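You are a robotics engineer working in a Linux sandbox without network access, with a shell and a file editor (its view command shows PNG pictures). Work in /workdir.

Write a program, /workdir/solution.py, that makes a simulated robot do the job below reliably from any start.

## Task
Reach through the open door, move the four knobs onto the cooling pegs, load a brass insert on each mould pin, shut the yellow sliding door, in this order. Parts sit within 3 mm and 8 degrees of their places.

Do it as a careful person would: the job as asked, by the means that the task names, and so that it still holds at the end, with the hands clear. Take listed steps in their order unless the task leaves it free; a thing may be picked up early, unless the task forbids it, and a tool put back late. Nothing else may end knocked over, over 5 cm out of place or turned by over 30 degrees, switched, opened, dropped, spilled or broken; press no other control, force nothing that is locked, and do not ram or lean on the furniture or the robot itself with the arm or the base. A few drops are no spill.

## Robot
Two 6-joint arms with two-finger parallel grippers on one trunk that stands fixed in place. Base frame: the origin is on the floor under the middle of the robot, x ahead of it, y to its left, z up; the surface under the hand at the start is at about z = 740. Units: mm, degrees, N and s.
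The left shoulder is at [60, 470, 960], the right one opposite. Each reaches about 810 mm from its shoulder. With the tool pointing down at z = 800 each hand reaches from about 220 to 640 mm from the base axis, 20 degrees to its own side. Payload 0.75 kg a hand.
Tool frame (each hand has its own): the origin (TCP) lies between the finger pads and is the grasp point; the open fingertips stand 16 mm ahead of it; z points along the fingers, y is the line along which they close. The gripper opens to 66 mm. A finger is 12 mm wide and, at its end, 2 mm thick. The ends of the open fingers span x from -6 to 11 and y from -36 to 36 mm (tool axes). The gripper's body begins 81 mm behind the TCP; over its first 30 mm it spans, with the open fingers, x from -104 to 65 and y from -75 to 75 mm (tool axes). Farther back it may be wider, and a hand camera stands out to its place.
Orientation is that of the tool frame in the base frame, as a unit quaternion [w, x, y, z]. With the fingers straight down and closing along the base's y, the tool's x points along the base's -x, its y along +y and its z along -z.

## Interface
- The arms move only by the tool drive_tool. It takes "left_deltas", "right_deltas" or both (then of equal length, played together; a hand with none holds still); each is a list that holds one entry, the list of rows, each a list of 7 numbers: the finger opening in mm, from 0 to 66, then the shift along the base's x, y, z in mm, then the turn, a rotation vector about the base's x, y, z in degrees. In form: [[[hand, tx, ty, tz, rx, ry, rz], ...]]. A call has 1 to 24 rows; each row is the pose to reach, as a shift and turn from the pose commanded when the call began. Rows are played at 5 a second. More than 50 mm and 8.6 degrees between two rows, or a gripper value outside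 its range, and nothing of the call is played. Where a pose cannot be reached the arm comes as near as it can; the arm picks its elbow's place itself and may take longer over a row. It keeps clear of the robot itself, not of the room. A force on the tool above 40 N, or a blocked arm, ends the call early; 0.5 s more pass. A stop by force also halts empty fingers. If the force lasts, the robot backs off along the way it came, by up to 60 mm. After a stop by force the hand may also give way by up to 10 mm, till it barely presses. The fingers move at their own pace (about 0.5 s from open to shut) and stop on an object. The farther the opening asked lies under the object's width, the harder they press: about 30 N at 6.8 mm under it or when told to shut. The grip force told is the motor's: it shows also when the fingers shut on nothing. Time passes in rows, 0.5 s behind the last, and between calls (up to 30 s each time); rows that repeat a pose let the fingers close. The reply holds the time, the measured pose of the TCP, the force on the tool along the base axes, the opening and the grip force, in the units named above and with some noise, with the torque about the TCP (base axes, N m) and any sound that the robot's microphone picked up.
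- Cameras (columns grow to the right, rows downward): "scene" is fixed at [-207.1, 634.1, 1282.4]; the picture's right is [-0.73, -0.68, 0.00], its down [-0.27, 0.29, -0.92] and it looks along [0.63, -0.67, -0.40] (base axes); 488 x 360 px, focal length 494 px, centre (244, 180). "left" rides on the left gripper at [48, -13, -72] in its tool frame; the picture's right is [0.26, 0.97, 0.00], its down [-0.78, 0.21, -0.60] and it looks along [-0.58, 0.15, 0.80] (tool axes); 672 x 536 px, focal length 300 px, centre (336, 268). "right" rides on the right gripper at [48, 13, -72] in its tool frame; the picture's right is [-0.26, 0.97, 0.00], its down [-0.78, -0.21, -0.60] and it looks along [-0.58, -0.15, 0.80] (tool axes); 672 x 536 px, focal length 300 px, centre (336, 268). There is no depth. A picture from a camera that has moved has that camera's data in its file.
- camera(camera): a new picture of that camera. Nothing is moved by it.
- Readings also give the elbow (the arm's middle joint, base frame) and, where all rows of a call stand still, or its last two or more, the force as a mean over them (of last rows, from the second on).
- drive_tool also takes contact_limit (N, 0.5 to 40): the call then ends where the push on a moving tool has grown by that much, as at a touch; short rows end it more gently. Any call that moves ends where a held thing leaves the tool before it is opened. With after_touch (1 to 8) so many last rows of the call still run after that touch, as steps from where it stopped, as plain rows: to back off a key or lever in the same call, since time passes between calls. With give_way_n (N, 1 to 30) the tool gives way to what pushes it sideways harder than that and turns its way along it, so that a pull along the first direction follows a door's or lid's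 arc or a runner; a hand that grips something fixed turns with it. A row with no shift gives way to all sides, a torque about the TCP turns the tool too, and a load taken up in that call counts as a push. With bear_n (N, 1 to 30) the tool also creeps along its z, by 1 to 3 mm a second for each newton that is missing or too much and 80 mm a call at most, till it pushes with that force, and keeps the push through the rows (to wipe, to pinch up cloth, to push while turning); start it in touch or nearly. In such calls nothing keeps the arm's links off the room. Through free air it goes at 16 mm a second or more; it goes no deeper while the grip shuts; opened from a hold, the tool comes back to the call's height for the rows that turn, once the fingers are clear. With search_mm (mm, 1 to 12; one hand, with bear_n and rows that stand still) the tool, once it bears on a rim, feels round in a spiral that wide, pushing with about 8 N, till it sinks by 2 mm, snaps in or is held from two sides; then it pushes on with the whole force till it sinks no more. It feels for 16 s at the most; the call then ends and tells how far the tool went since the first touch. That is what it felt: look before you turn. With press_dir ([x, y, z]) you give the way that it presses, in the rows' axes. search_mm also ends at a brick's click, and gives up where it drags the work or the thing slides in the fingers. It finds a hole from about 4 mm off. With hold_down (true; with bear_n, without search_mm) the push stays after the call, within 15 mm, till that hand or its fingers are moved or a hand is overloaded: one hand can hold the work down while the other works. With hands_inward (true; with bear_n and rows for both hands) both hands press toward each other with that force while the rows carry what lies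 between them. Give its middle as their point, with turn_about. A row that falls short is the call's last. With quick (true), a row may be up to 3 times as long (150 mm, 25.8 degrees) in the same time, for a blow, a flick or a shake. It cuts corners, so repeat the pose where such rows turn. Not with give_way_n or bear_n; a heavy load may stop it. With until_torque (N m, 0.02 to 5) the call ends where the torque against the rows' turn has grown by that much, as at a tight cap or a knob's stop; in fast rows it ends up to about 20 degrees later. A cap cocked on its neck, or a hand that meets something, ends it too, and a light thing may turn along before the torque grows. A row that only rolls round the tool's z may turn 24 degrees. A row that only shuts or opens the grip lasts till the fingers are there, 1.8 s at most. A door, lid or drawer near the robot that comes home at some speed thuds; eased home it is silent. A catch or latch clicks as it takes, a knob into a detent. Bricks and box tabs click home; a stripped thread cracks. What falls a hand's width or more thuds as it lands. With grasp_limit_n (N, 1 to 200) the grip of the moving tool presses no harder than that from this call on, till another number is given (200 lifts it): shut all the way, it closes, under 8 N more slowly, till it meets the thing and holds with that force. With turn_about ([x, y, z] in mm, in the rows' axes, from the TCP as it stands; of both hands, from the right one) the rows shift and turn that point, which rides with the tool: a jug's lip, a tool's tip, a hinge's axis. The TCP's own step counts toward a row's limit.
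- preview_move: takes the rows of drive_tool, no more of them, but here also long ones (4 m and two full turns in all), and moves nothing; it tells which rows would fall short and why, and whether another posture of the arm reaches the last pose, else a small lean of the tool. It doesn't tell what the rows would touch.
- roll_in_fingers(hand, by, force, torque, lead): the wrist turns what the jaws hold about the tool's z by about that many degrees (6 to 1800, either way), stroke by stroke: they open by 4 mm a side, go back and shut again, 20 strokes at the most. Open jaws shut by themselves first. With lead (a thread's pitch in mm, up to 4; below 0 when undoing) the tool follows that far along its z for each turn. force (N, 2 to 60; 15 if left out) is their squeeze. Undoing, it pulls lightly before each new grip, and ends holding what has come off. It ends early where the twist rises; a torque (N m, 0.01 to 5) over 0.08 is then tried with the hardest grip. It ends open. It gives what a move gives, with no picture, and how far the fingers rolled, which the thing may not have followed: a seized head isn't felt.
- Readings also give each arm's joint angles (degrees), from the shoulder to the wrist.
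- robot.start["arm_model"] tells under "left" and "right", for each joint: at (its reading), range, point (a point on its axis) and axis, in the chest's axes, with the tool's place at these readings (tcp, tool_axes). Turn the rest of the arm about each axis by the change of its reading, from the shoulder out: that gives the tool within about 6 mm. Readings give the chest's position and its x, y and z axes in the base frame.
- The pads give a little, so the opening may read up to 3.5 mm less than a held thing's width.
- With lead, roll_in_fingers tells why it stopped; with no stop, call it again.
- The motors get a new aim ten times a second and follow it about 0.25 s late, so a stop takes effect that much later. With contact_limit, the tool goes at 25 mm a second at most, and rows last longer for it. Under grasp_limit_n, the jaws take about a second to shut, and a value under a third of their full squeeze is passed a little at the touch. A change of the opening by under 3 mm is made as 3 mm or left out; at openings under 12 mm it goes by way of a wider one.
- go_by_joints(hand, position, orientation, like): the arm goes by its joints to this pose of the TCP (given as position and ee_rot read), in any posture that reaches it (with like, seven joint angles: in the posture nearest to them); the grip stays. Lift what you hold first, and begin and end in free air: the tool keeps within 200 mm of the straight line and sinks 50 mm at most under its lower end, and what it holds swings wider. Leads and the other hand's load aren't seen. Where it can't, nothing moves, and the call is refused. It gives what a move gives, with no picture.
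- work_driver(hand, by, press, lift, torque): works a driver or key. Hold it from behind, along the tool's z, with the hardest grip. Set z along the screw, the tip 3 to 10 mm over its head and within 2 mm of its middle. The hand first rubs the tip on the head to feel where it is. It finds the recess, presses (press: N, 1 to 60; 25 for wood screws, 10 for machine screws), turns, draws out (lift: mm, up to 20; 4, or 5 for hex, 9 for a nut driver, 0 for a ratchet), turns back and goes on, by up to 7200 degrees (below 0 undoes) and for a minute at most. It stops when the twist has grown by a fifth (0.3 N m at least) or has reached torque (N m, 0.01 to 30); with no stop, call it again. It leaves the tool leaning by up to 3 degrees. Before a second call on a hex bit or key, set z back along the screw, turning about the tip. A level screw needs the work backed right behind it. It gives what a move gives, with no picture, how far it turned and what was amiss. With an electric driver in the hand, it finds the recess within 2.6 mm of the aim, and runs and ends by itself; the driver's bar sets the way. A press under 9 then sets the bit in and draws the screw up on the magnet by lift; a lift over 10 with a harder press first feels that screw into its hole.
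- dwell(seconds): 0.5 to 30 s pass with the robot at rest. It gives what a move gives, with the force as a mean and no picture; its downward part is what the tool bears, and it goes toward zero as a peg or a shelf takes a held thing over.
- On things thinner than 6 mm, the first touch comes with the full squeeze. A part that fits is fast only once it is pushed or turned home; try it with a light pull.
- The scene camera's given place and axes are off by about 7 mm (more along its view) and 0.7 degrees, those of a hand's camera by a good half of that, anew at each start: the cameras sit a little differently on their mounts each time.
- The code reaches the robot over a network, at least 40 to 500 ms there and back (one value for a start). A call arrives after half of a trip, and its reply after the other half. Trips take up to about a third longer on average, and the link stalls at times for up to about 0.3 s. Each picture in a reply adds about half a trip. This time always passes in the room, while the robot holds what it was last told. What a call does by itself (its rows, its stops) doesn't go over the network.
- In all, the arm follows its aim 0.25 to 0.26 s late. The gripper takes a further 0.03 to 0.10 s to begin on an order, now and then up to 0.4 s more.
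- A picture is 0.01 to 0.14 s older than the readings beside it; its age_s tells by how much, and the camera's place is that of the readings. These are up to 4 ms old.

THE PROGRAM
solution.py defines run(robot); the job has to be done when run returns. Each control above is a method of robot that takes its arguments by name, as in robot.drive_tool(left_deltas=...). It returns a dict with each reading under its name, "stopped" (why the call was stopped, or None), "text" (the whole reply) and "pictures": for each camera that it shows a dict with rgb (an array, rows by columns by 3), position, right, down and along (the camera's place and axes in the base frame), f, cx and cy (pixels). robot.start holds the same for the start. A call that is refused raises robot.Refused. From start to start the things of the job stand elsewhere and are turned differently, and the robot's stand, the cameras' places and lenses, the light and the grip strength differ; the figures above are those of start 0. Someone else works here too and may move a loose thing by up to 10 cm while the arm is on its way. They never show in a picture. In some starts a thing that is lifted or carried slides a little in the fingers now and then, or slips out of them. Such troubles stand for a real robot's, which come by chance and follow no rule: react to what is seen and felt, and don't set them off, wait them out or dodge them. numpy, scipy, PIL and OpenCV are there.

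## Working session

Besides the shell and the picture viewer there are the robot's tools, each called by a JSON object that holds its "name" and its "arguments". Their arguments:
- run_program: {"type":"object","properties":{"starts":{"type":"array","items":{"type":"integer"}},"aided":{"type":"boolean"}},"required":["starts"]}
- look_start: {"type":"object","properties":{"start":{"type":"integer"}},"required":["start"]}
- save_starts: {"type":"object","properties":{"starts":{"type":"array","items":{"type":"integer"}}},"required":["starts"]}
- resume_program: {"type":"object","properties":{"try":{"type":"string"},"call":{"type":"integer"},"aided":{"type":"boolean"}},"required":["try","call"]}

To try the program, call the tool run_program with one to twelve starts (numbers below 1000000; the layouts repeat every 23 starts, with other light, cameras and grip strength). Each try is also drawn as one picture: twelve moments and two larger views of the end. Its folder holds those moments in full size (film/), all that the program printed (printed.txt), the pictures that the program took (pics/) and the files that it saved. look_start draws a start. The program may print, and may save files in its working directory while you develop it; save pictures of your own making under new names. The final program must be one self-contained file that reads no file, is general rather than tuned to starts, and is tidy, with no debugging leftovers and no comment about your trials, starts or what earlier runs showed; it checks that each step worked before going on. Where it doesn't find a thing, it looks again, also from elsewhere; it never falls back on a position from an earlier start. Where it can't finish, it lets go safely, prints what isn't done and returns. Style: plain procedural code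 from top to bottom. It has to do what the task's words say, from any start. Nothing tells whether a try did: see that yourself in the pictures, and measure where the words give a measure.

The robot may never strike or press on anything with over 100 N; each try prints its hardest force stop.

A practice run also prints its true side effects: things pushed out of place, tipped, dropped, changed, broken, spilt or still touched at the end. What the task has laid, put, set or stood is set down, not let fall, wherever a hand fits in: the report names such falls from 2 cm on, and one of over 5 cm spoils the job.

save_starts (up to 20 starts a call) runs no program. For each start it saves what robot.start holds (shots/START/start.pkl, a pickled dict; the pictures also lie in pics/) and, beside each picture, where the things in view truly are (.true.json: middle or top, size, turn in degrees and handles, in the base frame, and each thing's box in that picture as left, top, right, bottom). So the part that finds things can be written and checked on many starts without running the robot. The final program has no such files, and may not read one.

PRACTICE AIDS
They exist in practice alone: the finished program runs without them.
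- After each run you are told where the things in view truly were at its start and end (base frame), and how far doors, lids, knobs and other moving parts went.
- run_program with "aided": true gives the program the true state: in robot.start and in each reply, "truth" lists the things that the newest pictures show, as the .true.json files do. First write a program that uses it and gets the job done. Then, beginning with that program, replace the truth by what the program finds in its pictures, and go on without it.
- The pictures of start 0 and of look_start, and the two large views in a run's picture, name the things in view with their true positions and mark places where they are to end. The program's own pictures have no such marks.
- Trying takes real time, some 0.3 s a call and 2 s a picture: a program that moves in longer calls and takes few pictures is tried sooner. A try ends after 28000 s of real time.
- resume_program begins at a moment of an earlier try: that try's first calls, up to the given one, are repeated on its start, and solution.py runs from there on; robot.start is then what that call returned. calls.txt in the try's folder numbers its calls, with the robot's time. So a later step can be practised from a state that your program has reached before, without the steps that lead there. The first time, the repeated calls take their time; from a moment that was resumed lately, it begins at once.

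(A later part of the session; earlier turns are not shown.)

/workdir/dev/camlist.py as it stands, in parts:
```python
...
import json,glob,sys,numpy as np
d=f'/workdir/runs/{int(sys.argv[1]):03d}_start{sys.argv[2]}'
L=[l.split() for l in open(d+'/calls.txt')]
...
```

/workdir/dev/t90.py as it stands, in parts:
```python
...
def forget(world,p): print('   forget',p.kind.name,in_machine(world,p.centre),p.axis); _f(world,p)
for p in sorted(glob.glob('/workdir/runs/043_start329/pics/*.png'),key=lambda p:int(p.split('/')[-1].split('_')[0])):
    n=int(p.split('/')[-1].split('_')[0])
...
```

View /workdir/pics/last.png

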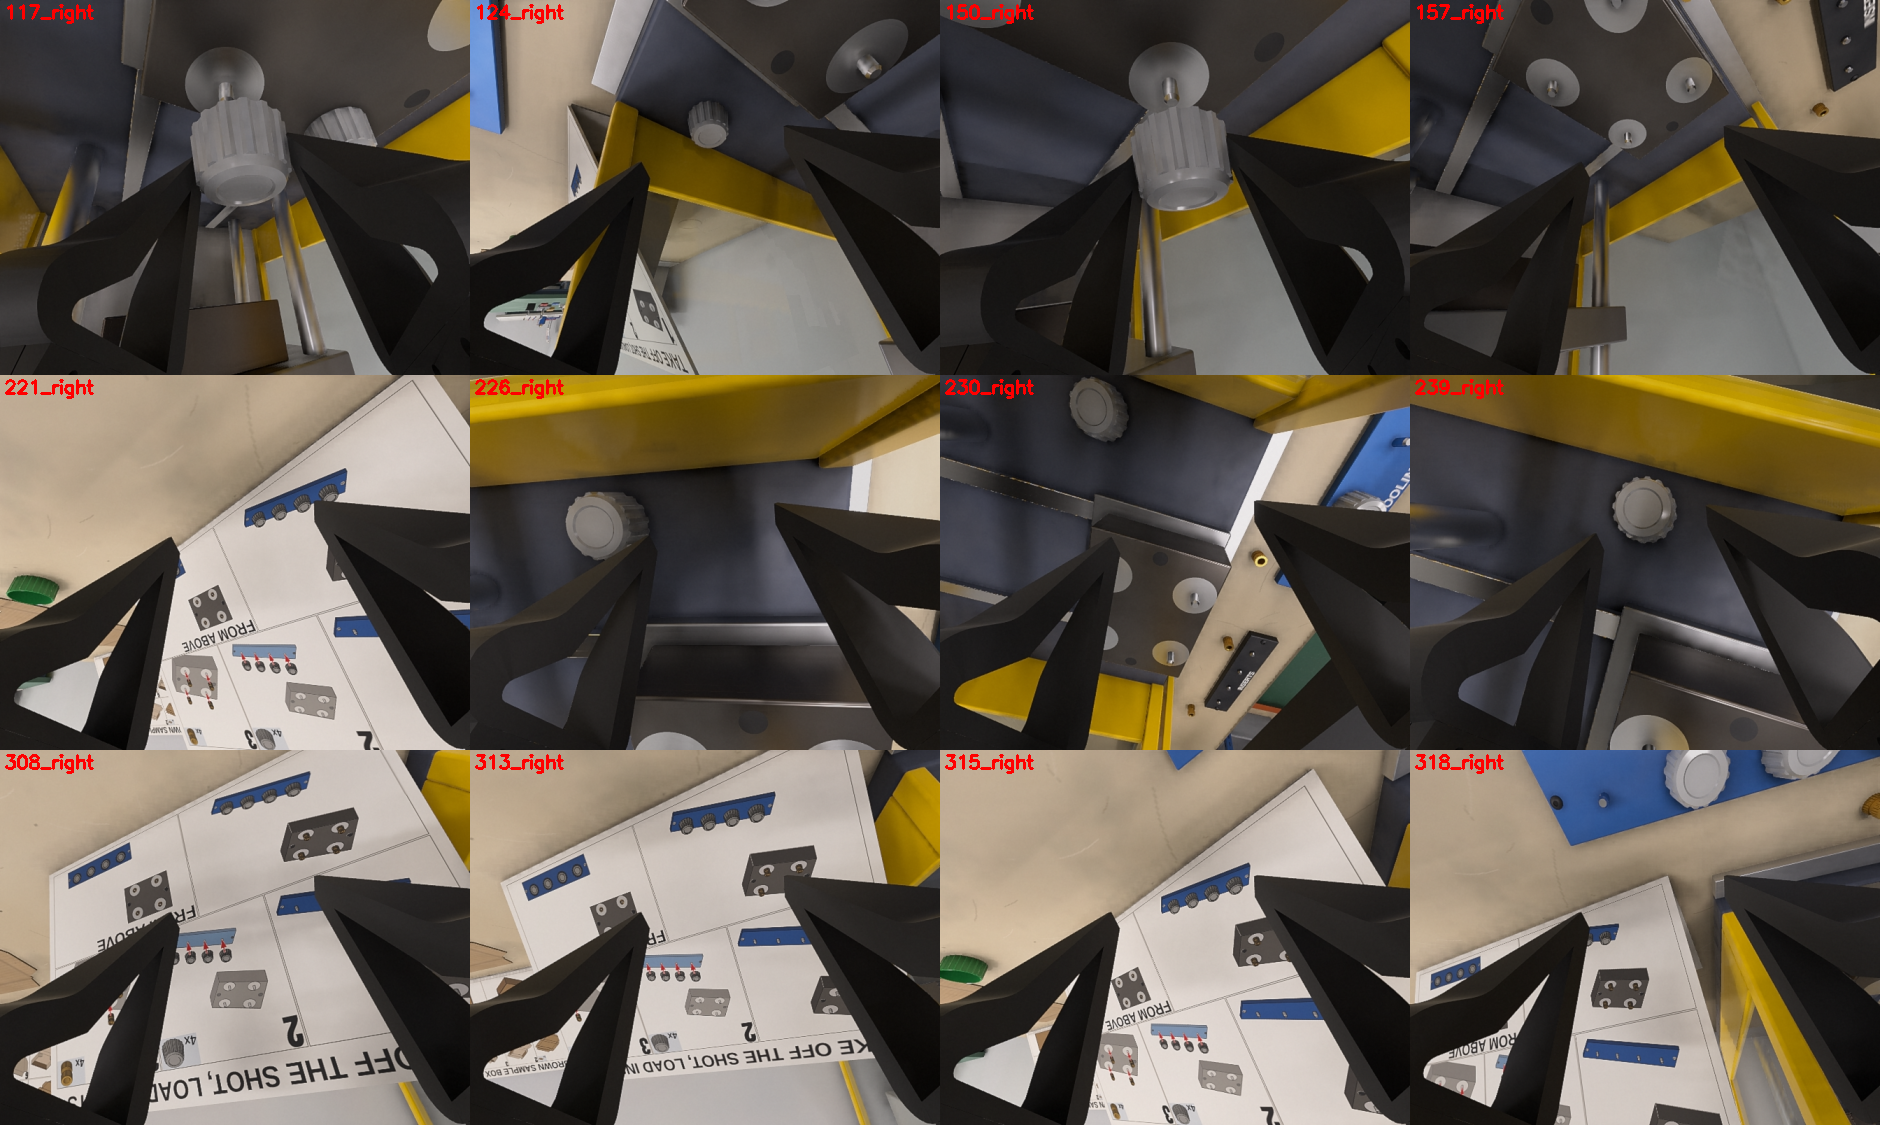

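```bash
cd /workdir && cat > dev/contact.py <<'E'
# contact.py RUN START from to : small pictures
import sys,glob,cv2,numpy as np
d=glob.glob(f'/workdir/runs/{int(sys.argv[1]):03d}_start{sys.argv[2]}')[0]; ims=[]
for p in sorted(glob.glob(d+'/pics/*.png'),key=lambda p:int(p.split('/')[-1].split('_')[0])):
    n=int(p.split('/')[-1].split('_')[0])
    if int(sys.argv[3])<=n<=int(sys.argv[4]):
        im=cv2.resize(cv2.imread(p),(310,247),interpolation=cv2.INTER_AREA); cv2.putText(im,p.split('/')[-1][:5],(4,240),0,.6,(0,0,255),2); ims.append(im)
while len(ims)%6: ims.append(np.zeros_like(ims[0]))
cv2.imwrite('/workdir/pics/last.png',np.vstack([np.hstack(ims[k:k+6]) for k in range(0,len(ims),6)]))
E
python3 dev/contact.py 52 406 157 236; sed -n 120,130p runs/052_start406/calls.txt | tr '\n' ';'
```

```text
120 234.0 s drive_tool;121 235.5 s drive_tool;122 237.8 s drive_tool;123 238.0 s camera;124 242.6 s drive_tool;125 244.1 s drive_tool;126 245.6 s drive_tool;127 247.8 s drive_tool;128 249.3 s drive_tool;129 249.5 s camera;130 262.0 s drive_tool;
```

View /workdir/pics/last.png

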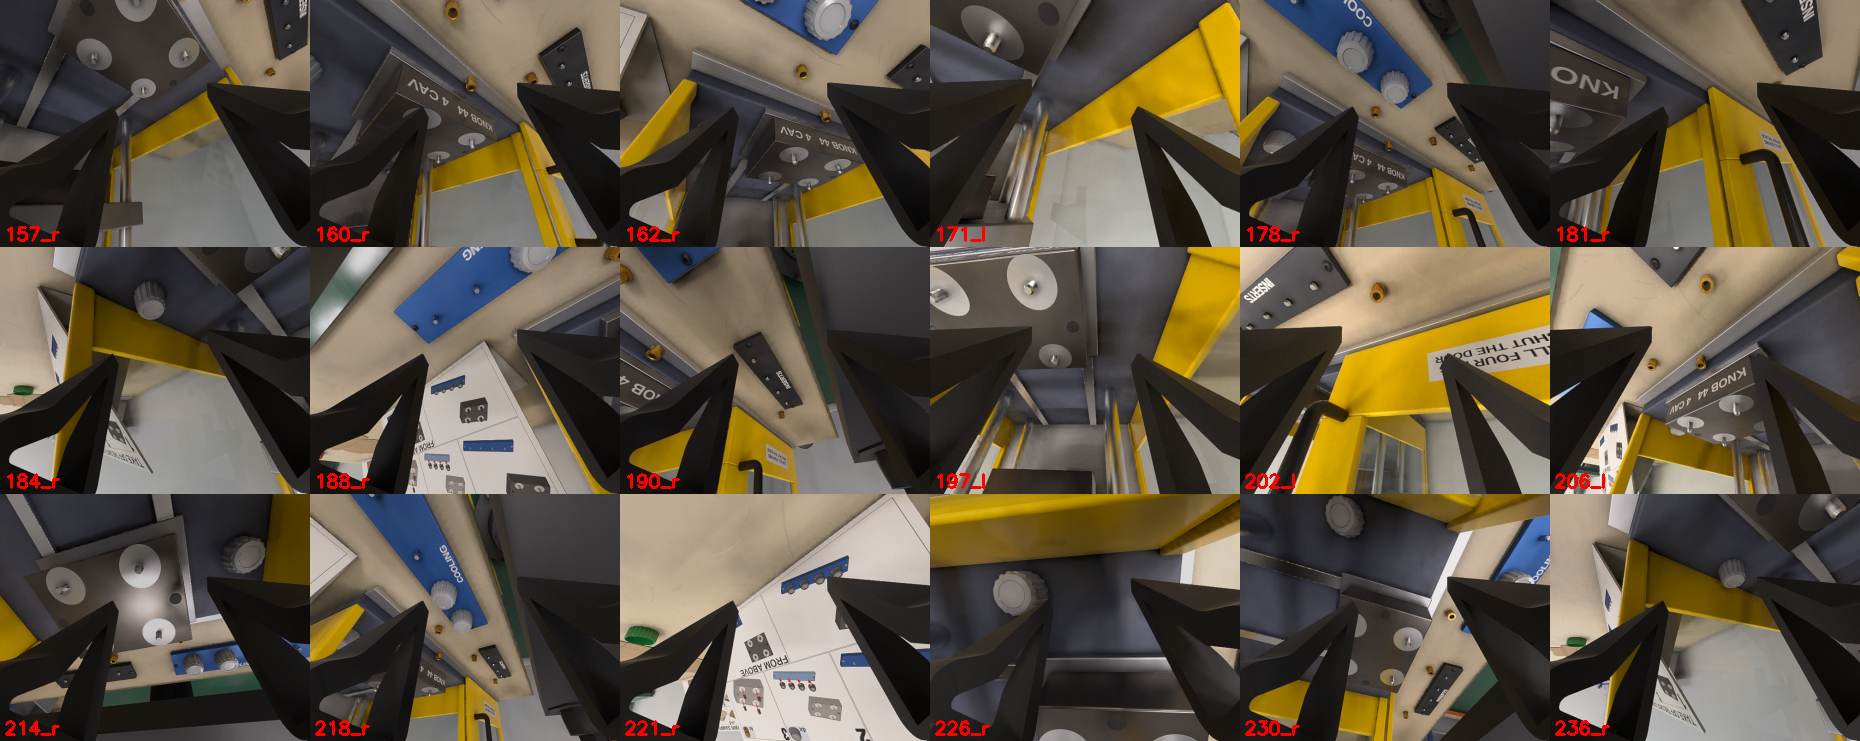

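```bash
cd /workdir && cmp solution.py dev/final_candidate_4.py && echo same && ls runs | tail -15 && cat dev/mouldpics.py && cat dev/bestpics.py
```

```text
same
049_start335
050_start335
051_start329
052_start400
052_start401
052_start402
052_start403
052_start404
052_start405
052_start406
052_start407
052_start408
052_start409
052_start410
052_start411
# mouldpics.py RUN START:X:Y ... : of the program's last pictures, the one that shows the mould best, cropped
import sys,glob,json,cv2,numpy as np
ims=[]
for a in sys.argv[2:]:
    s,x,y=a.split(':'); c=np.array([float(x),float(y),844.])
    f=sorted(glob.glob(f'/workdir/runs/{int(sys.argv[1]):03d}_start{s}/pics/*.png'),key=lambda p:int(p.split('/')[-1].split('_')[0]))
    best=None
    for p in [p for p in f if 'scene' not in p][-9:]:
        j=json.load(open(p[:-4]+'.json')); R=np.array([j[k] for k in ('right','down','along')]); P=c+np.array([(a,b,0) for a in (42,-42) for b in (44,-44)])
        q=(P-j['position'])@R.T; px=q[:,:2]/q[:,2:]*j['f']+[j['cx'],j['cy']]
        if (q[:,2]>0).all() and px.min()>25 and px[:,0].max()<650 and px[:,1].max()<510:
            d=q[:,2].mean()
            if best is None or d<best[0]: best=(d,p,px.mean(0))
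    d,p,m=best; im=cv2.imread(p); x0=int(np.clip(m[0]-190,0,672-380)); y0=int(np.clip(m[1]-150,0,536-300))
    im=im[y0:y0+300,x0:x0+380].copy(); cv2.putText(im,s+' '+p.split('/')[-1][:-4]+' of '+f[-1].split('/')[-1][:3],(4,292),0,.6,(0,0,255),2); ims.append(im)
while len(ims)%4: ims.append(np.zeros_like(ims[0]))
cv2.imwrite('/workdir/pics/mould.png',np.vstack([np.hstack(ims[k:k+4]) for k in range(0,len(ims),4)]))
# bestpics.py RUN:START:X:Y:mould|rack ... : of the program's last pictures, the one that shows the four places clear of the fingers
import sys,glob,json,cv2,numpy as np
ims=[]
for a in sys.argv[1:]:
    r,s,x,y,what=a.split(':'); c=np.array([float(x),float(y),844.])
    P=c+np.array([(a,b,0) for a in (42,-42) for b in (44,-44)]) if what=='mould' else c+np.array([(-193,-190+70*k,-78) for k in (1.5,.5,-.5,-1.5)])
    f=sorted(glob.glob(f'/workdir/runs/{int(r):03d}_start{s}/pics/*.png'),key=lambda p:int(p.split('/')[-1].split('_')[0]))
    best=None
    for p in [p for p in f if 'scene' not in p][-12:]:
        j=json.load(open(p[:-4]+'.json')); R=np.array([j[k] for k in ('right','down','along')])
        q=(P-j['position'])@R.T; px=q[:,:2]/q[:,2:]*j['f']+[j['cx'],j['cy']]
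        im=cv2.imread(p).astype(float); n=0
        for (u,v),z in zip(px,q[:,2]):
            if z>90 and 0<u<672 and 0<v<536:
                w=im[max(int(v)-22,0):int(v)+22,max(int(u)-22,0):int(u)+22]
                n+=((w[...,2]-w[...,0]>40).mean()>0.03) if what=='mould' else (w.mean()>90)
        k=(n,int(p.split('/')[-1].split('_')[0])*0-q[:,2].mean())
        if best is None or k>best[0]: best=(k,p)
    p=best[1]; im=cv2.resize(cv2.imread(p),(470,375),interpolation=cv2.INTER_AREA)
    cv2.putText(im,s+' '+p.split('/')[-1][:-4]+' of '+f[-1].split('/')[-1][:3],(4,368),0,.6,(0,0,255),2); ims.append(im)
while len(ims)%3: ims.append(np.zeros_like(ims[0]))
cv2.imwrite('/workdir/pics/best.png',np.vstack([np.hstack(ims[k:k+3]) for k in range(0,len(ims),3)]))
```

```bash
cd /workdir && cat solution.py
```

```text
"""Take the four knobs off the mould, load a brass insert on each pin and shut the door.

The hand cameras see the machine's edges, which tell both where the machine stands and how far the
arms' readings are off. Every part is looked at again before it is gripped, while it is held and
after it is let go. Lengths are in mm, angles in degrees.
"""
from contextlib import suppress
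from itertools import product
from types import SimpleNamespace

import cv2
import numpy as np
from scipy.linalg import block_diag
from scipy.optimize import linear_sum_assignment
from scipy.spatial.transform import Rotation

UP = np.array([0.0, 0.0, 1.0])
HANDS = ("left", "right")

# ---------------------------------------------------------------------------------------------
# The equipment. x and y count from the middle of the mould, z from the floor. Each frame has its
# own shift and turn, which is measured; the machine's carries the others.
# ---------------------------------------------------------------------------------------------
FRAMES = ("machine", "mould", "cooling", "rack", "door")
TABLE_Z = 740.0
MOULD_Z = 835.0
PLATE_Z = 752.0
DOOR_TRAVEL = 395.0
# The door's gap when it is open, when it is slid aside to get behind it, and what is aimed at to shut it.
DOOR_WIDE, DOOR_AJAR, DOOR_HOME = 390.0, 30.0, -15.0
HANDLE = np.array([-126.2, 235.4, 930.0])
HANDLE_RADIUS, HANDLE_HALF = 8.0, 66.0
DISC_RADIUS = 21.8
PIN_RADIUS, PIN_TOP_RADIUS = 4.0, 2.9
PIN_HEIGHT = {"mould": 15.0, "cooling": 13.8, "rack": 6.8}
PINS = {
    "mould": [(x, y, MOULD_Z) for x in (42.2, -42.2) for y in (43.6, -43.6)],
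    "cooling": [(-193.0, -190.0 + 70.0 * k, PLATE_Z) for k in (1.5, 0.5, -0.5, -1.5)],
    "rack": [(-193.0, 170.0 + 50.0 * k, PLATE_Z) for k in (1.5, 0.5, -0.5, -1.5)],
}
# Places on the table where a part can wait to be gripped anew.
SPOTS = [(-130.0, y, TABLE_Z) for y in range(-200, 151, 50)] + [(x, 10.0, TABLE_Z) for x in (-170, -205)]

# Colour mixes (red, green, blue) that are higher inside an outline than outside.
YELLOW = np.array([0.5, 0.5, -1.0])
PANEL = YELLOW.copy()
BLUISH = np.array([-1.0, 0.0, 1.0])
STEEL = np.array([-4.0, 0.0, 4.0])
DARK_STEEL = np.array([1.5, 0.0, -2.5])
BRIGHT = np.array([0.33, 0.34, 0.33])
REDDISH = np.array([1.0, 0.0, 0.0])
BLACK = np.column_stack([-YELLOW, -BRIGHT])
BRASS = np.array([1.2, 0.0, -2.0])
GREY = np.column_stack([BRIGHT + 0.3 * REDDISH, 2 * BLUISH, 2 * BLUISH - 0.7 * BRIGHT, -BLUISH])

# name: frame, lowest corner, highest corner, colour of the outline if it serves as a landmark
BOXES = {
    "table": ("machine", (-280, -1200, 700), (700, 1200, TABLE_Z), None),
    "sill": ("machine", (-92.6, -210, TABLE_Z), (-68.8, 600, 754), None),
    "bed": ("machine", (-68.8, -208, TABLE_Z), (440, 208, 779.7), None),
    "slide": ("mould", (-69.5, -97, 783), (69.5, 97, 789.5), None),
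    "runners": ("machine", (-66, -91, 779.7), (400, 91, 784.5), None),
    "mould": ("mould", (-63.7, -84.6, 789.5), (62.2, 84.6, MOULD_Z), DARK_STEEL),
    "left panel": ("machine", (-48, 200, 775), (402.6, 210, 860), None),
    "right panel": ("machine", (-48, -210, 775), (402.6, -200, 860), None),
    "left pane": ("machine", (-48, 202, 866), (440, 209, 1300), None),
    "right pane": ("machine", (-48, -209, 866), (440, -202, 1300), None),
    "left post": ("machine", (-66, 194.8, 779.7), (-48, 210, 1300), YELLOW),
    "right post": ("machine", (-66, -210, 779.7), (-48, -194.8, 1300), YELLOW),
    "top rail": ("machine", (-100, -215, 1275), (-47, 610, 1320), None),
    "press": ("machine", (170, -150, 925), (420, 150, 1300), None),
    "door": ("door", (-85.8, 195.6, 758), (-75.5, 595.3, 1280), YELLOW),
    "handle foot": ("door", (-126, 227.4, 862), (-86, 243.4, 878), None),
    "handle head": ("door", (-126, 227.4, 982), (-86, 243.4, 998), None),
    "cooling": ("cooling", (-234.7, -339.6, TABLE_Z), (-165.6, -40.7, PLATE_Z), None),
    "rack": ("rack", (-224.8, 60.5, TABLE_Z), (-175.5, 279.8, PLATE_Z), -BRIGHT),
}
DOOR_BOXES = ("door", "handle", "handle foot", "handle head")
YELLOW_BOXES = ("door", "left post", "right post", "left panel", "right panel")
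# More landmarks: the tops of the sill and the cooling plate, whose sides mirror the table, the
# panels as far as the panes leave them bare, and the feet of the left panel and of the bed.
FACES = (("machine", (-92.6, -200, 753.6), (-60, 200, 753.6), STEEL),
         ("machine", (-92.6, 215, 753.6), (-69, 590, 753.6), STEEL),
         ("cooling", (-234.9, -339.8, 750.7), (-165.4, -40.5, PLATE_Z), BLUISH),
         ("machine", (-48, 200, 779.7), (402.6, 206.7, 860), PANEL),
         ("machine", (-48, -206.7, 779.7), (402.6, -200, 860), PANEL),
         ("machine", (-48, 205, 778.8), (402.6, 209.8, 778.8), PANEL),
         ("machine", (-60, 200, TABLE_Z), (402.6, 208, TABLE_Z), -BRIGHT))
# Room kept free for the leaflet stand beside the machine, and the robot's own deck (base frame)
# with the margin that the arms keep from it by themselves.
LEAFLET_ROOM = [((-150, -750, 740), (200, -225, 830)), ((-110, -750, 740), (200, -225, 920)),
                ((-50, -750, 740), (200, -225, 1010)), ((-215, -750, 740), (200, -400, 800))]
DECK, DECK_MARGIN = ((-220, -620, 780), (178, 620, 833)), 5.0

# rings: radius and height above the middle along the part's outline; grip_at: height of the grip
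KNOB = SimpleNamespace(name="knob", rings=((22, -14), (19, 9), (15.5, 14)), half=14.0, radius=22.0,
                       colour=GREY, likely=0.65, sure=0.85, reversible=False, goal="cooling",
                       opening=58.0, gaps=(22, 47), grip_at=-3.0, odd_tilts=(32, 64, 135, 158))
INSERT = SimpleNamespace(name="insert", rings=((7.8, -9), (7.8, 9)), half=9.0, radius=8.0,
                         colour=BRASS, likely=0.5, sure=0.7, reversible=True, goal="mould",
                         opening=34.0, gaps=(9, 19.5), grip_at=1.2, odd_tilts=(45,))
BORE_RADIUS, BORE_END = 4.5, 8.6
# How many flutes a knob has, and rings round its wall that cross them.
FLUTES = 16
FLUTED = [(19.7 - 0.13 * h, h) for h in (-10, -6, -2, 2, 5)]
# How far an edge of the equipment may lie from its place in this model.
EDGE_ERROR = 0.3

# ---------------------------------------------------------------------------------------------
# The hand (tool frame). A finger's y counts outward from its gripping face.
# ---------------------------------------------------------------------------------------------
GRIP_POINT = np.array([3.5, 0.0, 11.0])
TIP_POINT = np.array([1.5, 0.0, 13.3])
FINGER_EDGES = np.array([[(8.6, -0.7, 14.9), (0.1, -0.9, 14.6)],
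                         [(-0.1, -0.9, 15.4), (-23.9, 5.6, -52.1)],
                         [(8.6, 0.6, 16.8), (18.5, 20.5, -30.8)]])
FINGER_PIECES = [np.array(p, float) for p in (
    [(8.5, 0, 17), (0, 0, 15.5), (8.5, 2, 17), (0, 2, 15.5), (-29, 8, -50), (-29, 25, -50),
     (17, 6, -33), (18, 19, -33), (15, 8, -55), (15, 25, -55)],
    [(x, y, z) for x, z in ((17, -33), (27, -42), (28, -48), (24, -56), (21, -66), (-29, -50),
                            (-25, -66)) for y in (6, 25)])]
# z, and the spans in x and y there
FINGER_SECTIONS = ((16.3, -6, 8.6, -0.4, 1.8), (11, -6, 9.8, -0.3, 3), (4, -6, 11.3, 0.2, 5.7),
                   (-5, -7.6, 13.2, 1.1, 9.3), (-16, -12, 15.5, 2.2, 13.6), (-29, -17, 18, 3.5, 19.5),
                   (-43, -23, 28, 5, 25), (-57, -27, 25, 6, 25))
# Middle and radius: the fingers' rail, the brackets on both sides and the wrist.
BODY_SPHERES = (*((0, y, -88, 28) for y in (-52, -26, 0, 26, 52)), (38, 0, -105, 25),
                (-82, 0, -112, 31), (-45, 0, -128, 26), (0, 0, -125, 38), (0, 0, -160, 38),
                (0, 0, -198, 38))
HANDLE_GRIP = np.array([3.0, 0.0, 5.0])
# The height from which the hand comes down on a grip, those at which it needs room on the way, and
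# how far it draws back for each mm of height in a tight place.
HOVER = 38.0
RISES = (4.0, 18.0, HOVER + 8)
SLANT = 0.7
# How much wider the fingers open to let go.
RELEASE = 14.0
# The cost above which a detour by a free spot is weighed, and that of not setting a part upright.
DEAR, ROUGH = 10.0, 30.0
# The attitudes of the hand to choose from.
YAWS = np.arange(-180.0, 180.0, 10.0)
SKEWS = np.array([-20.0, -10.0, 0.0, 10.0, 20.0])
LEANS = np.arange(-50.0, 81.0, 5.0)
# Half the dead band of each joint, and the joints' range with some room to spare.
PLAY = np.array([0.14, 0.28, 0.32, 0.15, 0.15, 0.15])
JOINT_LOW = np.array([-120.0, -60.0, 28.0, -162.0, 14.0, -164.0])
JOINT_HIGH = np.array([120.0, 66.0, 169.0, 162.0, 118.0, 164.0])


class Setback(Exception):
    """A step did not work and has to be tried again."""


class GiveUp(Exception):
    """A step cannot be done."""


# ---------------------------------------------------------------------------------------------
# Geometry and kinematics
# ---------------------------------------------------------------------------------------------
def unit(v):
    return v / np.maximum(np.linalg.norm(v, axis=-1, keepdims=True), 1e-9)


def rotation(vector):
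    return Rotation.from_rotvec(vector, degrees=True).as_matrix()


def rotation_vector(matrix):
    return Rotation.from_matrix(matrix).as_rotvec(degrees=True)


def about(axis, angle):
    """Rotation matrices about the axis of that index, for an angle or an array of them."""
    angle = np.radians(angle)
    i, j = (axis + 1) % 3, (axis + 2) % 3
    matrix = np.zeros(np.shape(angle) + (3, 3))
    matrix[..., axis, axis] = 1.0
    matrix[..., i, i] = matrix[..., j, j] = np.cos(angle)
    matrix[..., j, i] = np.sin(angle)
    matrix[..., i, j] = -np.sin(angle)
    return matrix


def angle_between(a, b):
    return np.degrees(np.arccos(np.clip(np.sum(unit(a) * unit(b), axis=-1), -1, 1)))


def across(axis):
    """Two unit vectors square to the axis and to each other; the first is level."""
    first = unit(np.cross(UP, axis)) if abs(axis[2]) < 0.9999 else np.array([0.0, 1.0, 0.0])
    return np.array([first, np.cross(axis, first)])


def hand_attitude(yaw, lean):
    """Tool axes with the fingers closing level and leaning from straight down toward yaw."""
    return about(2, yaw) @ about(1, 180.0 - np.asarray(lean))


def chain(arm, q):
    """Elbow, wrist, TCP and tool axes for one or many sets of the six joint angles."""
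    q = np.asarray(q, float)
    swing = about(2, arm.side * q[..., 0])
    elbow = arm.shoulder + (swing @ about(1, q[..., 1] + arm.crook))[..., 2] * arm.lengths[0]
    forearm = swing @ about(1, q[..., 1] + q[..., 2])
    wrist = elbow + forearm[..., 2] * arm.lengths[1]
    axes = (forearm @ about(2, arm.side * q[..., 3]) @ about(1, q[..., 4])
            @ about(2, arm.side * q[..., 5]))
    return elbow, wrist, wrist + axes[..., 2] * arm.lengths[2], axes


def forward(arm, q):
    return chain(arm, q)[2:]


def inverse(arm, position, axes):
    """Joint angles for one or many tool poses, with the elbow up. Out of reach, the elbow is
    straight, which lies outside the joints' range."""
    upper, fore, hand = arm.lengths
    to_wrist = position - axes[..., 2] * hand - arm.shoulder
    heading = np.degrees(np.arctan2(to_wrist[..., 1], to_wrist[..., 0]))
    span = np.linalg.norm(to_wrist, axis=-1)
    aim = angle_between(to_wrist, UP)
    rise, drop = (np.degrees(np.arccos(np.clip((a * a + span ** 2 - b * b) / (2 * a * span), -1, 1)))
                  for a, b in ((upper, fore), (fore, upper)))
    rest = np.swapaxes(about(2, heading) @ about(1, aim + drop), -1, -2) @ axes
    return np.stack([arm.side * heading, aim - rise - arm.crook, rise + drop + arm.crook,
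                     arm.side * np.degrees(np.arctan2(rest[..., 1, 2], rest[..., 0, 2])),
                     np.degrees(np.arccos(np.clip(rest[..., 2, 2], -1, 1))),
                     arm.side * np.degrees(np.arctan2(rest[..., 2, 1], -rest[..., 2, 0]))], axis=-1)


def joints_near(arm, q, position, axes=None):
    """The joint angles nearest to q that give this position and, if given, these axes."""
    for _ in range(2):
        positions, attitudes = forward(arm, q + np.vstack([np.zeros(6), 0.01 * np.eye(6)]))
        misses = position - positions
        if axes is not None:
            misses = np.hstack([misses, 5 * rotation_vector(axes @ np.swapaxes(attitudes, 1, 2))])
        slope = (misses[0] - misses[1:]).T / 0.01
        q = q + np.linalg.solve(slope.T @ slope + 0.01 * np.eye(6), slope.T @ misses[0])
    return q


def picture_axes(picture):
    return Rotation.from_matrix(np.column_stack([picture[k] for k in ("right", "down", "along")])
                                ).as_matrix()


def take_reading(arm, reply):
    """Note an arm's joints and grip from a reply; the TCP's reading refines the joints'."""
    coarse = np.delete(np.array(reply[arm.name + "_joint angles"], float), 2)
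    arm.q = joints_near(arm, coarse, np.array(reply[arm.name + "_position"], float))
    arm.gap = float(reply[arm.name + "_finger_gap"])
    arm.force = np.array(reply[arm.name + "_wrist_force"], float)


def new_arm(start, name):
    model = start["arm_model"][name]
    shoulder, elbow, wrist = (np.array(model["point"][k], float) for k in (1, 3, 5))
    upper = elbow - shoulder
    outward = about(2, -np.sign(shoulder[1]) * model["at"][0])[:, 0]
    arm = SimpleNamespace(
        name=name, side=-np.sign(shoulder[1]), index=12 * HANDS.index(name),
        shoulder=shoulder + np.array(start["chest position"]),
        lengths=np.linalg.norm([upper, wrist - elbow, np.array(model["tcp"]) - wrist], axis=1),
        crook=np.degrees(np.arctan2(upper @ outward, upper[2])) - model["at"][1],
        opening=66.0, held=None, grip=None, gripped_at=None, cocked=False, parked=False)
    take_reading(arm, start)
    arm.command = arm.q.copy()
    position, axes = forward(arm, arm.q)
    picture = start["pictures"][name]
    arm.mount = (np.array(picture["position"]) - position) @ axes, axes.T @ picture_axes(picture)
    return arm


# ---------------------------------------------------------------------------------------------
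# What is believed about the arms' errors and the equipment's place (a Kalman filter). For each
# arm: six joint offsets, the camera's shift and its turn; for each frame: x, y and turn.
# ---------------------------------------------------------------------------------------------
def new_world(robot):
    arm_spread = [1.0, 1.0, 1.0, 2.5, 2.0, 2.5] + [3.5] * 3 + [0.3] * 3
    frame_spread = [30, 30, 5] + [3, 3, 0.5] + [4, 4, 0.7] * 2 + [1, 6, 0.05]
    return SimpleNamespace(
        robot=robot, arms=[new_arm(robot.start, name) for name in HANDS], parts=[],
        state=np.zeros(39), cov=np.diag(np.square(2 * arm_spread + frame_spread)),
        turn_of=KNOB, lost=set(), lost_at=None, searched=False, leaflet_back=0.0, setbacks=0,
        detours=0, door_goal=DOOR_WIDE, clicked=False, leaning=False, random=np.random.default_rng(0))


def frame_slice(frame):
    return slice(24 + 3 * FRAMES.index(frame), 27 + 3 * FRAMES.index(frame))


def frame_pose(state, frame):
    """Origin and axes of a frame in the base frame."""
< truncated lines 297-1872 >
...ced(world.state, *target) + np.outer(heights, UP) - attitudes @ arm.grip[0]
    costs = pose_costs(world, empty, solids(world), positions, attitudes, arm.gap + RELEASE)
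    return costs + (angle_between(attitudes[..., 2], -UP) / 40) ** 2


def put_attitude(world, arm, target, tilt):
    """The cost and the attitude of the best way to set the held part down with this tilt. A part
    is laid down so that it can be stood up next."""
    kind, foot = arm.held.kind, placed(world.state, *target)
    attitudes = hand_attitude(YAWS[:, None], LEANS).reshape(-1, 3, 3)
    errors = np.abs(angle_between(attitudes @ arm.grip[1], UP) - tilt)
    if errors.min() > 10:
        return np.inf, None
    attitudes = tilted_to(attitudes[errors < errors.min() + 1], arm.grip[1], tilt)
    costs = put_costs(world, arm, target, attitudes)
    if 45 < tilt < 135 and costs.min() < np.inf:
        costs += np.interp(heading_of(attitudes @ arm.grip[1]), YAWS,
                           np.minimum(raising_costs(world, kind, foot), 60), period=360)
    return costs.min(), attitudes[costs.argmin()]


def choose_target(world, arm, wanted):
    """Where and how to set the held part down: upright on the wanted target if it can still go
    there, else on another pin or a free spot, else on its side or head. One that did not go down on
    a pin had better be gripped anew. Returns the target, the attitude and the part's tilt."""
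    kind = arm.held.kind
    spots = free_spots(world, kind)
    pins = open_pins(world, kind) if kind is world.turn_of else []
    for tilt, targets in ((0.0, pins + spots), (angle_between(postures(kind)[1], UP), spots), (180.0, spots)):
        choices = []
        for target in targets:
            cost, attitude = put_attitude(world, arm, target, tilt)
            cost += 50 * (arm.cocked and target in pins) + (0 if target == wanted else 6 if target in pins else 25)
            choices.append((cost, target, attitude, tilt))
        if cheapest(choices)[0] < np.inf:
            return cheapest(choices)[1:]
    raise Setback(f"there is no place for the {kind.name}")


def lower(world, arm, target, pin, unloaded):
    """Lower the held part over a pin of this height till it is down or bears on something, which
    shows as an upward force above the unloaded reading."""
    stalls, lined_up = 0, 0
    for _ in range(40):
        miss = held_miss(world, arm, target)
        height, aside = -miss[2], np.linalg.norm(miss[:2])
        if height < 1.0 or stalls >= (2 if height < 4 else 4) or arm.force[2] - unloaded > 8:
            break
        drop = min(3.0 if height > pin - 1 else 4.0, height + 1)
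        if height < pin - 4 or not pin:
            miss[:2] = 0
        elif height > pin + 5:
            drop = min(8.0, height - pin - 3)
        elif aside > 0.9 + 0.1 * lined_up and height > pin + 0.5:
            drop, lined_up = height - pin - 3, lined_up + 1
        nudge(world, arm, np.append(miss[:2], -drop))
        stalls = stalls + 1 if drop >= 2 and height + held_miss(world, arm, target)[2] < 0.8 else 0


def seat(world, arm, target, pin):
    """Lower the held part onto its target. Where it stays on the pin's tip, it bears on that
    lightly and circles till it sinks."""
    unloaded = arm.force[2]
    lower(world, arm, target, pin, unloaded)
    if pin and -held_miss(world, arm, target)[2] > pin - 5:
        relax(world, arm)
        play(world, arm, [arm.command] * 3, bear_n=6.0, search_mm=5.0, press_dir=[0.0, 0.0, -1.0])
        arm.command = arm.q.copy()
        lower(world, arm, target, 0.0, unloaded)
    relax(world, arm)


def put(world, arm, wanted):
    part = arm.held
    target, attitude, tilt = choose_target(world, arm, wanted)
    pin, planned = PIN_HEIGHT.get(target[0], 0.0), put_costs(world, arm, target, attitude[None])[0]

    def above(axes, height):
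        rest = resting_height(part.kind, axes @ arm.grip[1])
        return placed(world.state, *target) + UP * (rest + height) - axes @ arm.grip[0]

    travel(world, arm, above(attitude, HOVER + 6), attitude, 0.0)
    look(world, arm)
    if parts_near(world, part.kind, placed(world.state, *target), 3):
        raise Setback(f"something is in the {part.kind.name}'s place")
    for _ in range(4):
        attitude = tilted_to(tool_pose(world, arm)[1], arm.grip[1], tilt)
        if (abs(angle_between(part.axis, UP) - tilt) > 20
                or put_costs(world, arm, target, attitude[None])[0] > planned + 6):
            raise Setback(f"the {part.kind.name} has turned in the fingers")
        glide(world, arm, above(attitude, pin + 13), attitude)
        look(world, arm)
        seat(world, arm, target, pin)
        look(world, arm)
        miss = held_miss(world, arm, target)
        if (miss[2] > (-7 if pin else -12) and np.linalg.norm(miss[:2]) < (5 if pin else 20)
                and abs(angle_between(part.axis, UP) - tilt) < 14):
            break
        lift(world, arm, max(pin + 10 + miss[2], 5.0))
    else:
        arm.cocked = pin > 0
        raise Setback(f"the {part.kind.name} does not go down")
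    let_go(world, arm)
    world.detours = 0 if pin else world.detours + 1
    if look(world, arm) is not part.view:
        look_again(world, [part])
    if not among(part, world.parts):
        world.lost.add(part.kind.name)


def let_go(world, arm):
    part, arm.held = arm.held, None
    part.distance = np.inf
    part.axis = min(postures(part.kind), key=lambda axis: angle_between(axis, part.axis))
    set_fingers(world, arm, min(arm.gap + RELEASE, 66.0))
    lift(world, arm, HOVER)


def recover(world, trouble):
    """After a setback: note what was dropped, and bring the working hand up into free air."""
    print(f"Setback: {trouble}.")
    world.setbacks += 1
    for arm in (arm for arm in world.arms if not arm.parked):
        relax(world, arm)
        if arm.held and arm.gap < arm.held.kind.gaps[0]:
            forget(world, arm.held)
            world.lost.add(arm.held.kind.name)
            arm.held = None
        if arm.held is None and arm.opening == 0:
            set_fingers(world, arm, np.clip(arm.gap + RELEASE, 20.0, 66.0))
        position, axes = tool_pose(world, arm)
        ends = np.array([position + rise * way_out(axes, slant) for slant in ((0.0,) if arm.held else (0.0, SLANT))
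                         for rise in range(0, 41, 10)])
        best = np.argmax(np.minimum(clearance(arm, solids(world), inverse(arm, ends, axes), arm.gap), 10))
        if best:
            with suppress(Setback):
                glide(world, arm, ends[best], axes)


def all_seated(world, kind):
    return len({seated_on(world, part) for part in parts_of(world, kind)} - {None}) == 4


def confirm(world, kind):
    """Look at the parts of a kind once more; True if each shows on its pin."""
    for part in parts_of(world, kind):
        part.view, part.distance = None, np.inf
    inspect(world, pin_places(world, kind.goal).mean(0))
    look_again(world, [part for part in parts_of(world, kind) if part.view is None])
    return all_seated(world, kind)


def move_parts(world, kind):
    """Bring the four parts of a kind onto their pins, and see that they are there."""
    world.turn_of, world.setbacks, target = kind, 0, None
    for _ in range(80):
        holding = [arm for arm in world.arms if arm.held]
        try:
            if holding:
                put(world, holding[0], target)
                world.setbacks = max(world.setbacks - 2, 0)
            elif abs(door_gap(world) - world.door_goal) > 10:
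                move_door(world, world.door_goal)
            elif all_seated(world, kind) and not door_aside(world):
                if confirm(world, kind):
                    return
            elif missing(world) and not world.searched:
                search(world)
            elif not loose_parts(world, kind):
                world.door_goal = DOOR_WIDE if door_aside(world) else DOOR_AJAR
                world.searched, world.lost_at = False, None
                world.setbacks += 1
            else:
                job = next_job(world, kind)
                if job[0] == np.inf:
                    look_again(world, loose_parts(world, kind))
                    raise Setback(f"no {kind.name} can be reached")
                _, arm, part, attitude, top, target = job
                pick(world, arm, part, attitude, top)
        except Setback as trouble:
            recover(world, trouble)
        if world.setbacks > 15:
            break
    raise GiveUp(f"not all {kind.name}s are on their pins")


# ---------------------------------------------------------------------------------------------
# The door
# ---------------------------------------------------------------------------------------------
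def door_way(world, goal):
    """The direction in which the door slides to come to this gap."""
    return np.sign(goal - door_gap(world)) * frame_pose(world.state, "door")[1][:, 1]


def handle_pose(world, axes):
    """Where the TCP is when it holds the handle."""
    return placed(world.state, "door", HANDLE) - axes @ HANDLE_GRIP


def door_job(world, goal):
    """The arm and attitude that can slide the door farthest toward a gap, and how far that is."""
    slides = np.linspace(0, abs(goal - door_gap(world)) + 10, 14)
    moving, fixed = solids(world, ["handle"]), solids(world, DOOR_BOXES)
    jobs = []
    for arm, yaw, lean in product(world.arms, np.arange(-70, 71, 10), np.arange(30, 81, 10)):
        axes = hand_attitude(yaw, lean)
        joints = inverse(arm, handle_pose(world, axes) + np.outer(slides, door_way(world, goal)), axes)
        before = inverse(arm, handle_pose(world, axes) - np.outer([0, 30, 60], axes[:, 2]), axes)
        if reachable(before).all() and clearance(arm, moving, before, 50.0).min() > 7:
            good = reachable(joints) & (clearance(arm, fixed, joints, 50.0) > 15)
            good &= np.abs(np.diff(joints, axis=0, prepend=joints[:1])).max(1) < 30
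            count = int(np.cumprod(good).sum())
            if count > 2:
                cost = posture_cost(joints[:count]).max() + (yaw / 45) ** 2 + len(slides) - count
                cost += 8 * (count < len(slides)) + 0.7 * world.setbacks * world.random.random()
                jobs.append((cost, arm, axes, slides[count - 1] - 10))
    if not jobs:
        raise Setback("the door's handle cannot be reached")
    return cheapest(jobs)[1:]


def push_door(world, arm, goal):
    """Slide the gripped door to this gap or till it goes no farther; ease it home till it clicks."""
    along, sense = door_way(world, goal), np.sign(goal - door_gap(world))
    stalls, world.clicked = 0, False
    for _ in range(40):
        rest, latched = sense * (goal - door_gap(world)), world.clicked
        if rest < 3 or stalls >= 3 or (stalls and -arm.force @ along > 20) or arm.gap < 5:
            break
        to_home = door_gap(world) if sense < 0 else np.inf
        easing = to_home < 35
        step = min(rest, 4.0 - 2 * latched) if easing else min(rest, to_home - 25, 100.0)
        position, axes = tool_pose(world, arm)
        glide(world, arm, position + step * along, axes, pace=2.0 if easing else 8.0)
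        gone = (tool_pose(world, arm)[0] - position) @ along
        world.state[frame_slice("door").start + 1] += sense * gone
        stalls = stalls + 1 if gone < 1.0 else 0
        if easing and latched:
            break
        if not easing:
            relax(world, arm)


def move_door(world, goal):
    """Slide the door by its handle toward a gap. True if the pictures then show where it stands."""
    arm, axes, reach = door_job(world, goal)
    travel(world, arm, handle_pose(world, axes) - 60 * axes[:, 2], axes, 50.0)
    look(world, arm)
    try:
        glide(world, arm, handle_pose(world, axes) - 25 * axes[:, 2], axes)
        glide(world, arm, handle_pose(world, axes), axes)
        for _ in range(2):
            nudge(world, arm, handle_pose(world, axes) - tool_pose(world, arm)[0])
        set_fingers(world, arm, 0.0)
        if not HANDLE_RADIUS < arm.gap < 2 * HANDLE_RADIUS + 6:
            raise Setback("the fingers missed the handle")
        push_door(world, arm, np.clip(goal, door_gap(world) - reach, door_gap(world) + reach))
    finally:
        world.cov[frame_slice("door"), frame_slice("door")] += np.diag([0.0, 8.0 ** 2, 0.0])
        relax(world, arm)
        set_fingers(world, arm, 50.0)
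        position, axes = tool_pose(world, arm)
        glide(world, arm, position - 60 * axes[:, 2], axes)
    views = [look(world, arm), inspect(world, placed(world.state, "door", (-120.0, 195.6, 760.0)))]
    spread = np.sqrt(world.cov.diagonal()[frame_slice("door")][1])
    return spread < 1.5 and any(view and well_supported(view, "door", 20) for view in views)


def shut_door(world):
    world.setbacks = 0
    for _ in range(8):
        try:
            if move_door(world, DOOR_HOME) and door_gap(world) < 3:
                return
        except Setback as trouble:
            recover(world, trouble)
    raise GiveUp("the door is not shut")


# ---------------------------------------------------------------------------------------------
# The job
# ---------------------------------------------------------------------------------------------
def set_down(world, arm):
    """Put what a hand holds on a free spot or, failing that, straight down."""
    with suppress(Setback):
        put(world, arm, None)
    if arm.held:
        foot = np.append(arm.held.centre[:2], floor_under(world, arm.held.centre))
        with suppress(Setback):
            lower(world, arm, ("machine", in_machine(world, foot)), 0.0, arm.force[2])
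        relax(world, arm)
        let_go(world, arm)


def withdraw(world):
    """Let go of everything and take both hands away."""
    for arm in sorted(world.arms, key=lambda arm: arm.parked):
        for _ in range(3):
            try:
                if arm.held:
                    set_down(world, arm)
                if not arm.parked:
                    park(world, arm)
            except Setback as trouble:
                recover(world, trouble)


def run(robot):
    world = new_world(robot)
    try:
        find_machine(world)
    except GiveUp as trouble:
        print(f"Nothing is done: {trouble}.")
        return
    steps = {"knob": "the knobs are not all on the cooling pegs",
             "insert": "the inserts are not all on the mould pins", "door": "the door is not shut"}
    done = set()
    try:
        # Before the door is shut, the knobs are looked at once more and put back if need be.
        for kind in (KNOB, INSERT, KNOB):
            done.discard(kind.name)
            move_parts(world, kind)
            done.add(kind.name)
        shut_door(world)
        done.add("door")
    except GiveUp as trouble:
        print(f"Giving up: {trouble}.")
    withdraw(world)
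    undone = [text for step, text in steps.items() if step not in done]
    print("Not done: " + "; ".join(undone) + "." if undone else "Done.")
```

```bash
cd /workdir && python3 dev/mouldpics.py 52 400:475:-10 403:475:-10 404:475:-10 407:475:-60 408:475:-10 409:475:-10; python3 dev/bestpics.py 52:404:475:-10:rack 52:400:475:-10:mould 52:403:475:-10:mould 52:404:475:-10:mould 52:407:475:-60:mould 52:408:475:-10:mould 52:409:475:-10:mould; ls pics/mould.png pics/best.png
```

```text
pics/best.png
pics/mould.png
```

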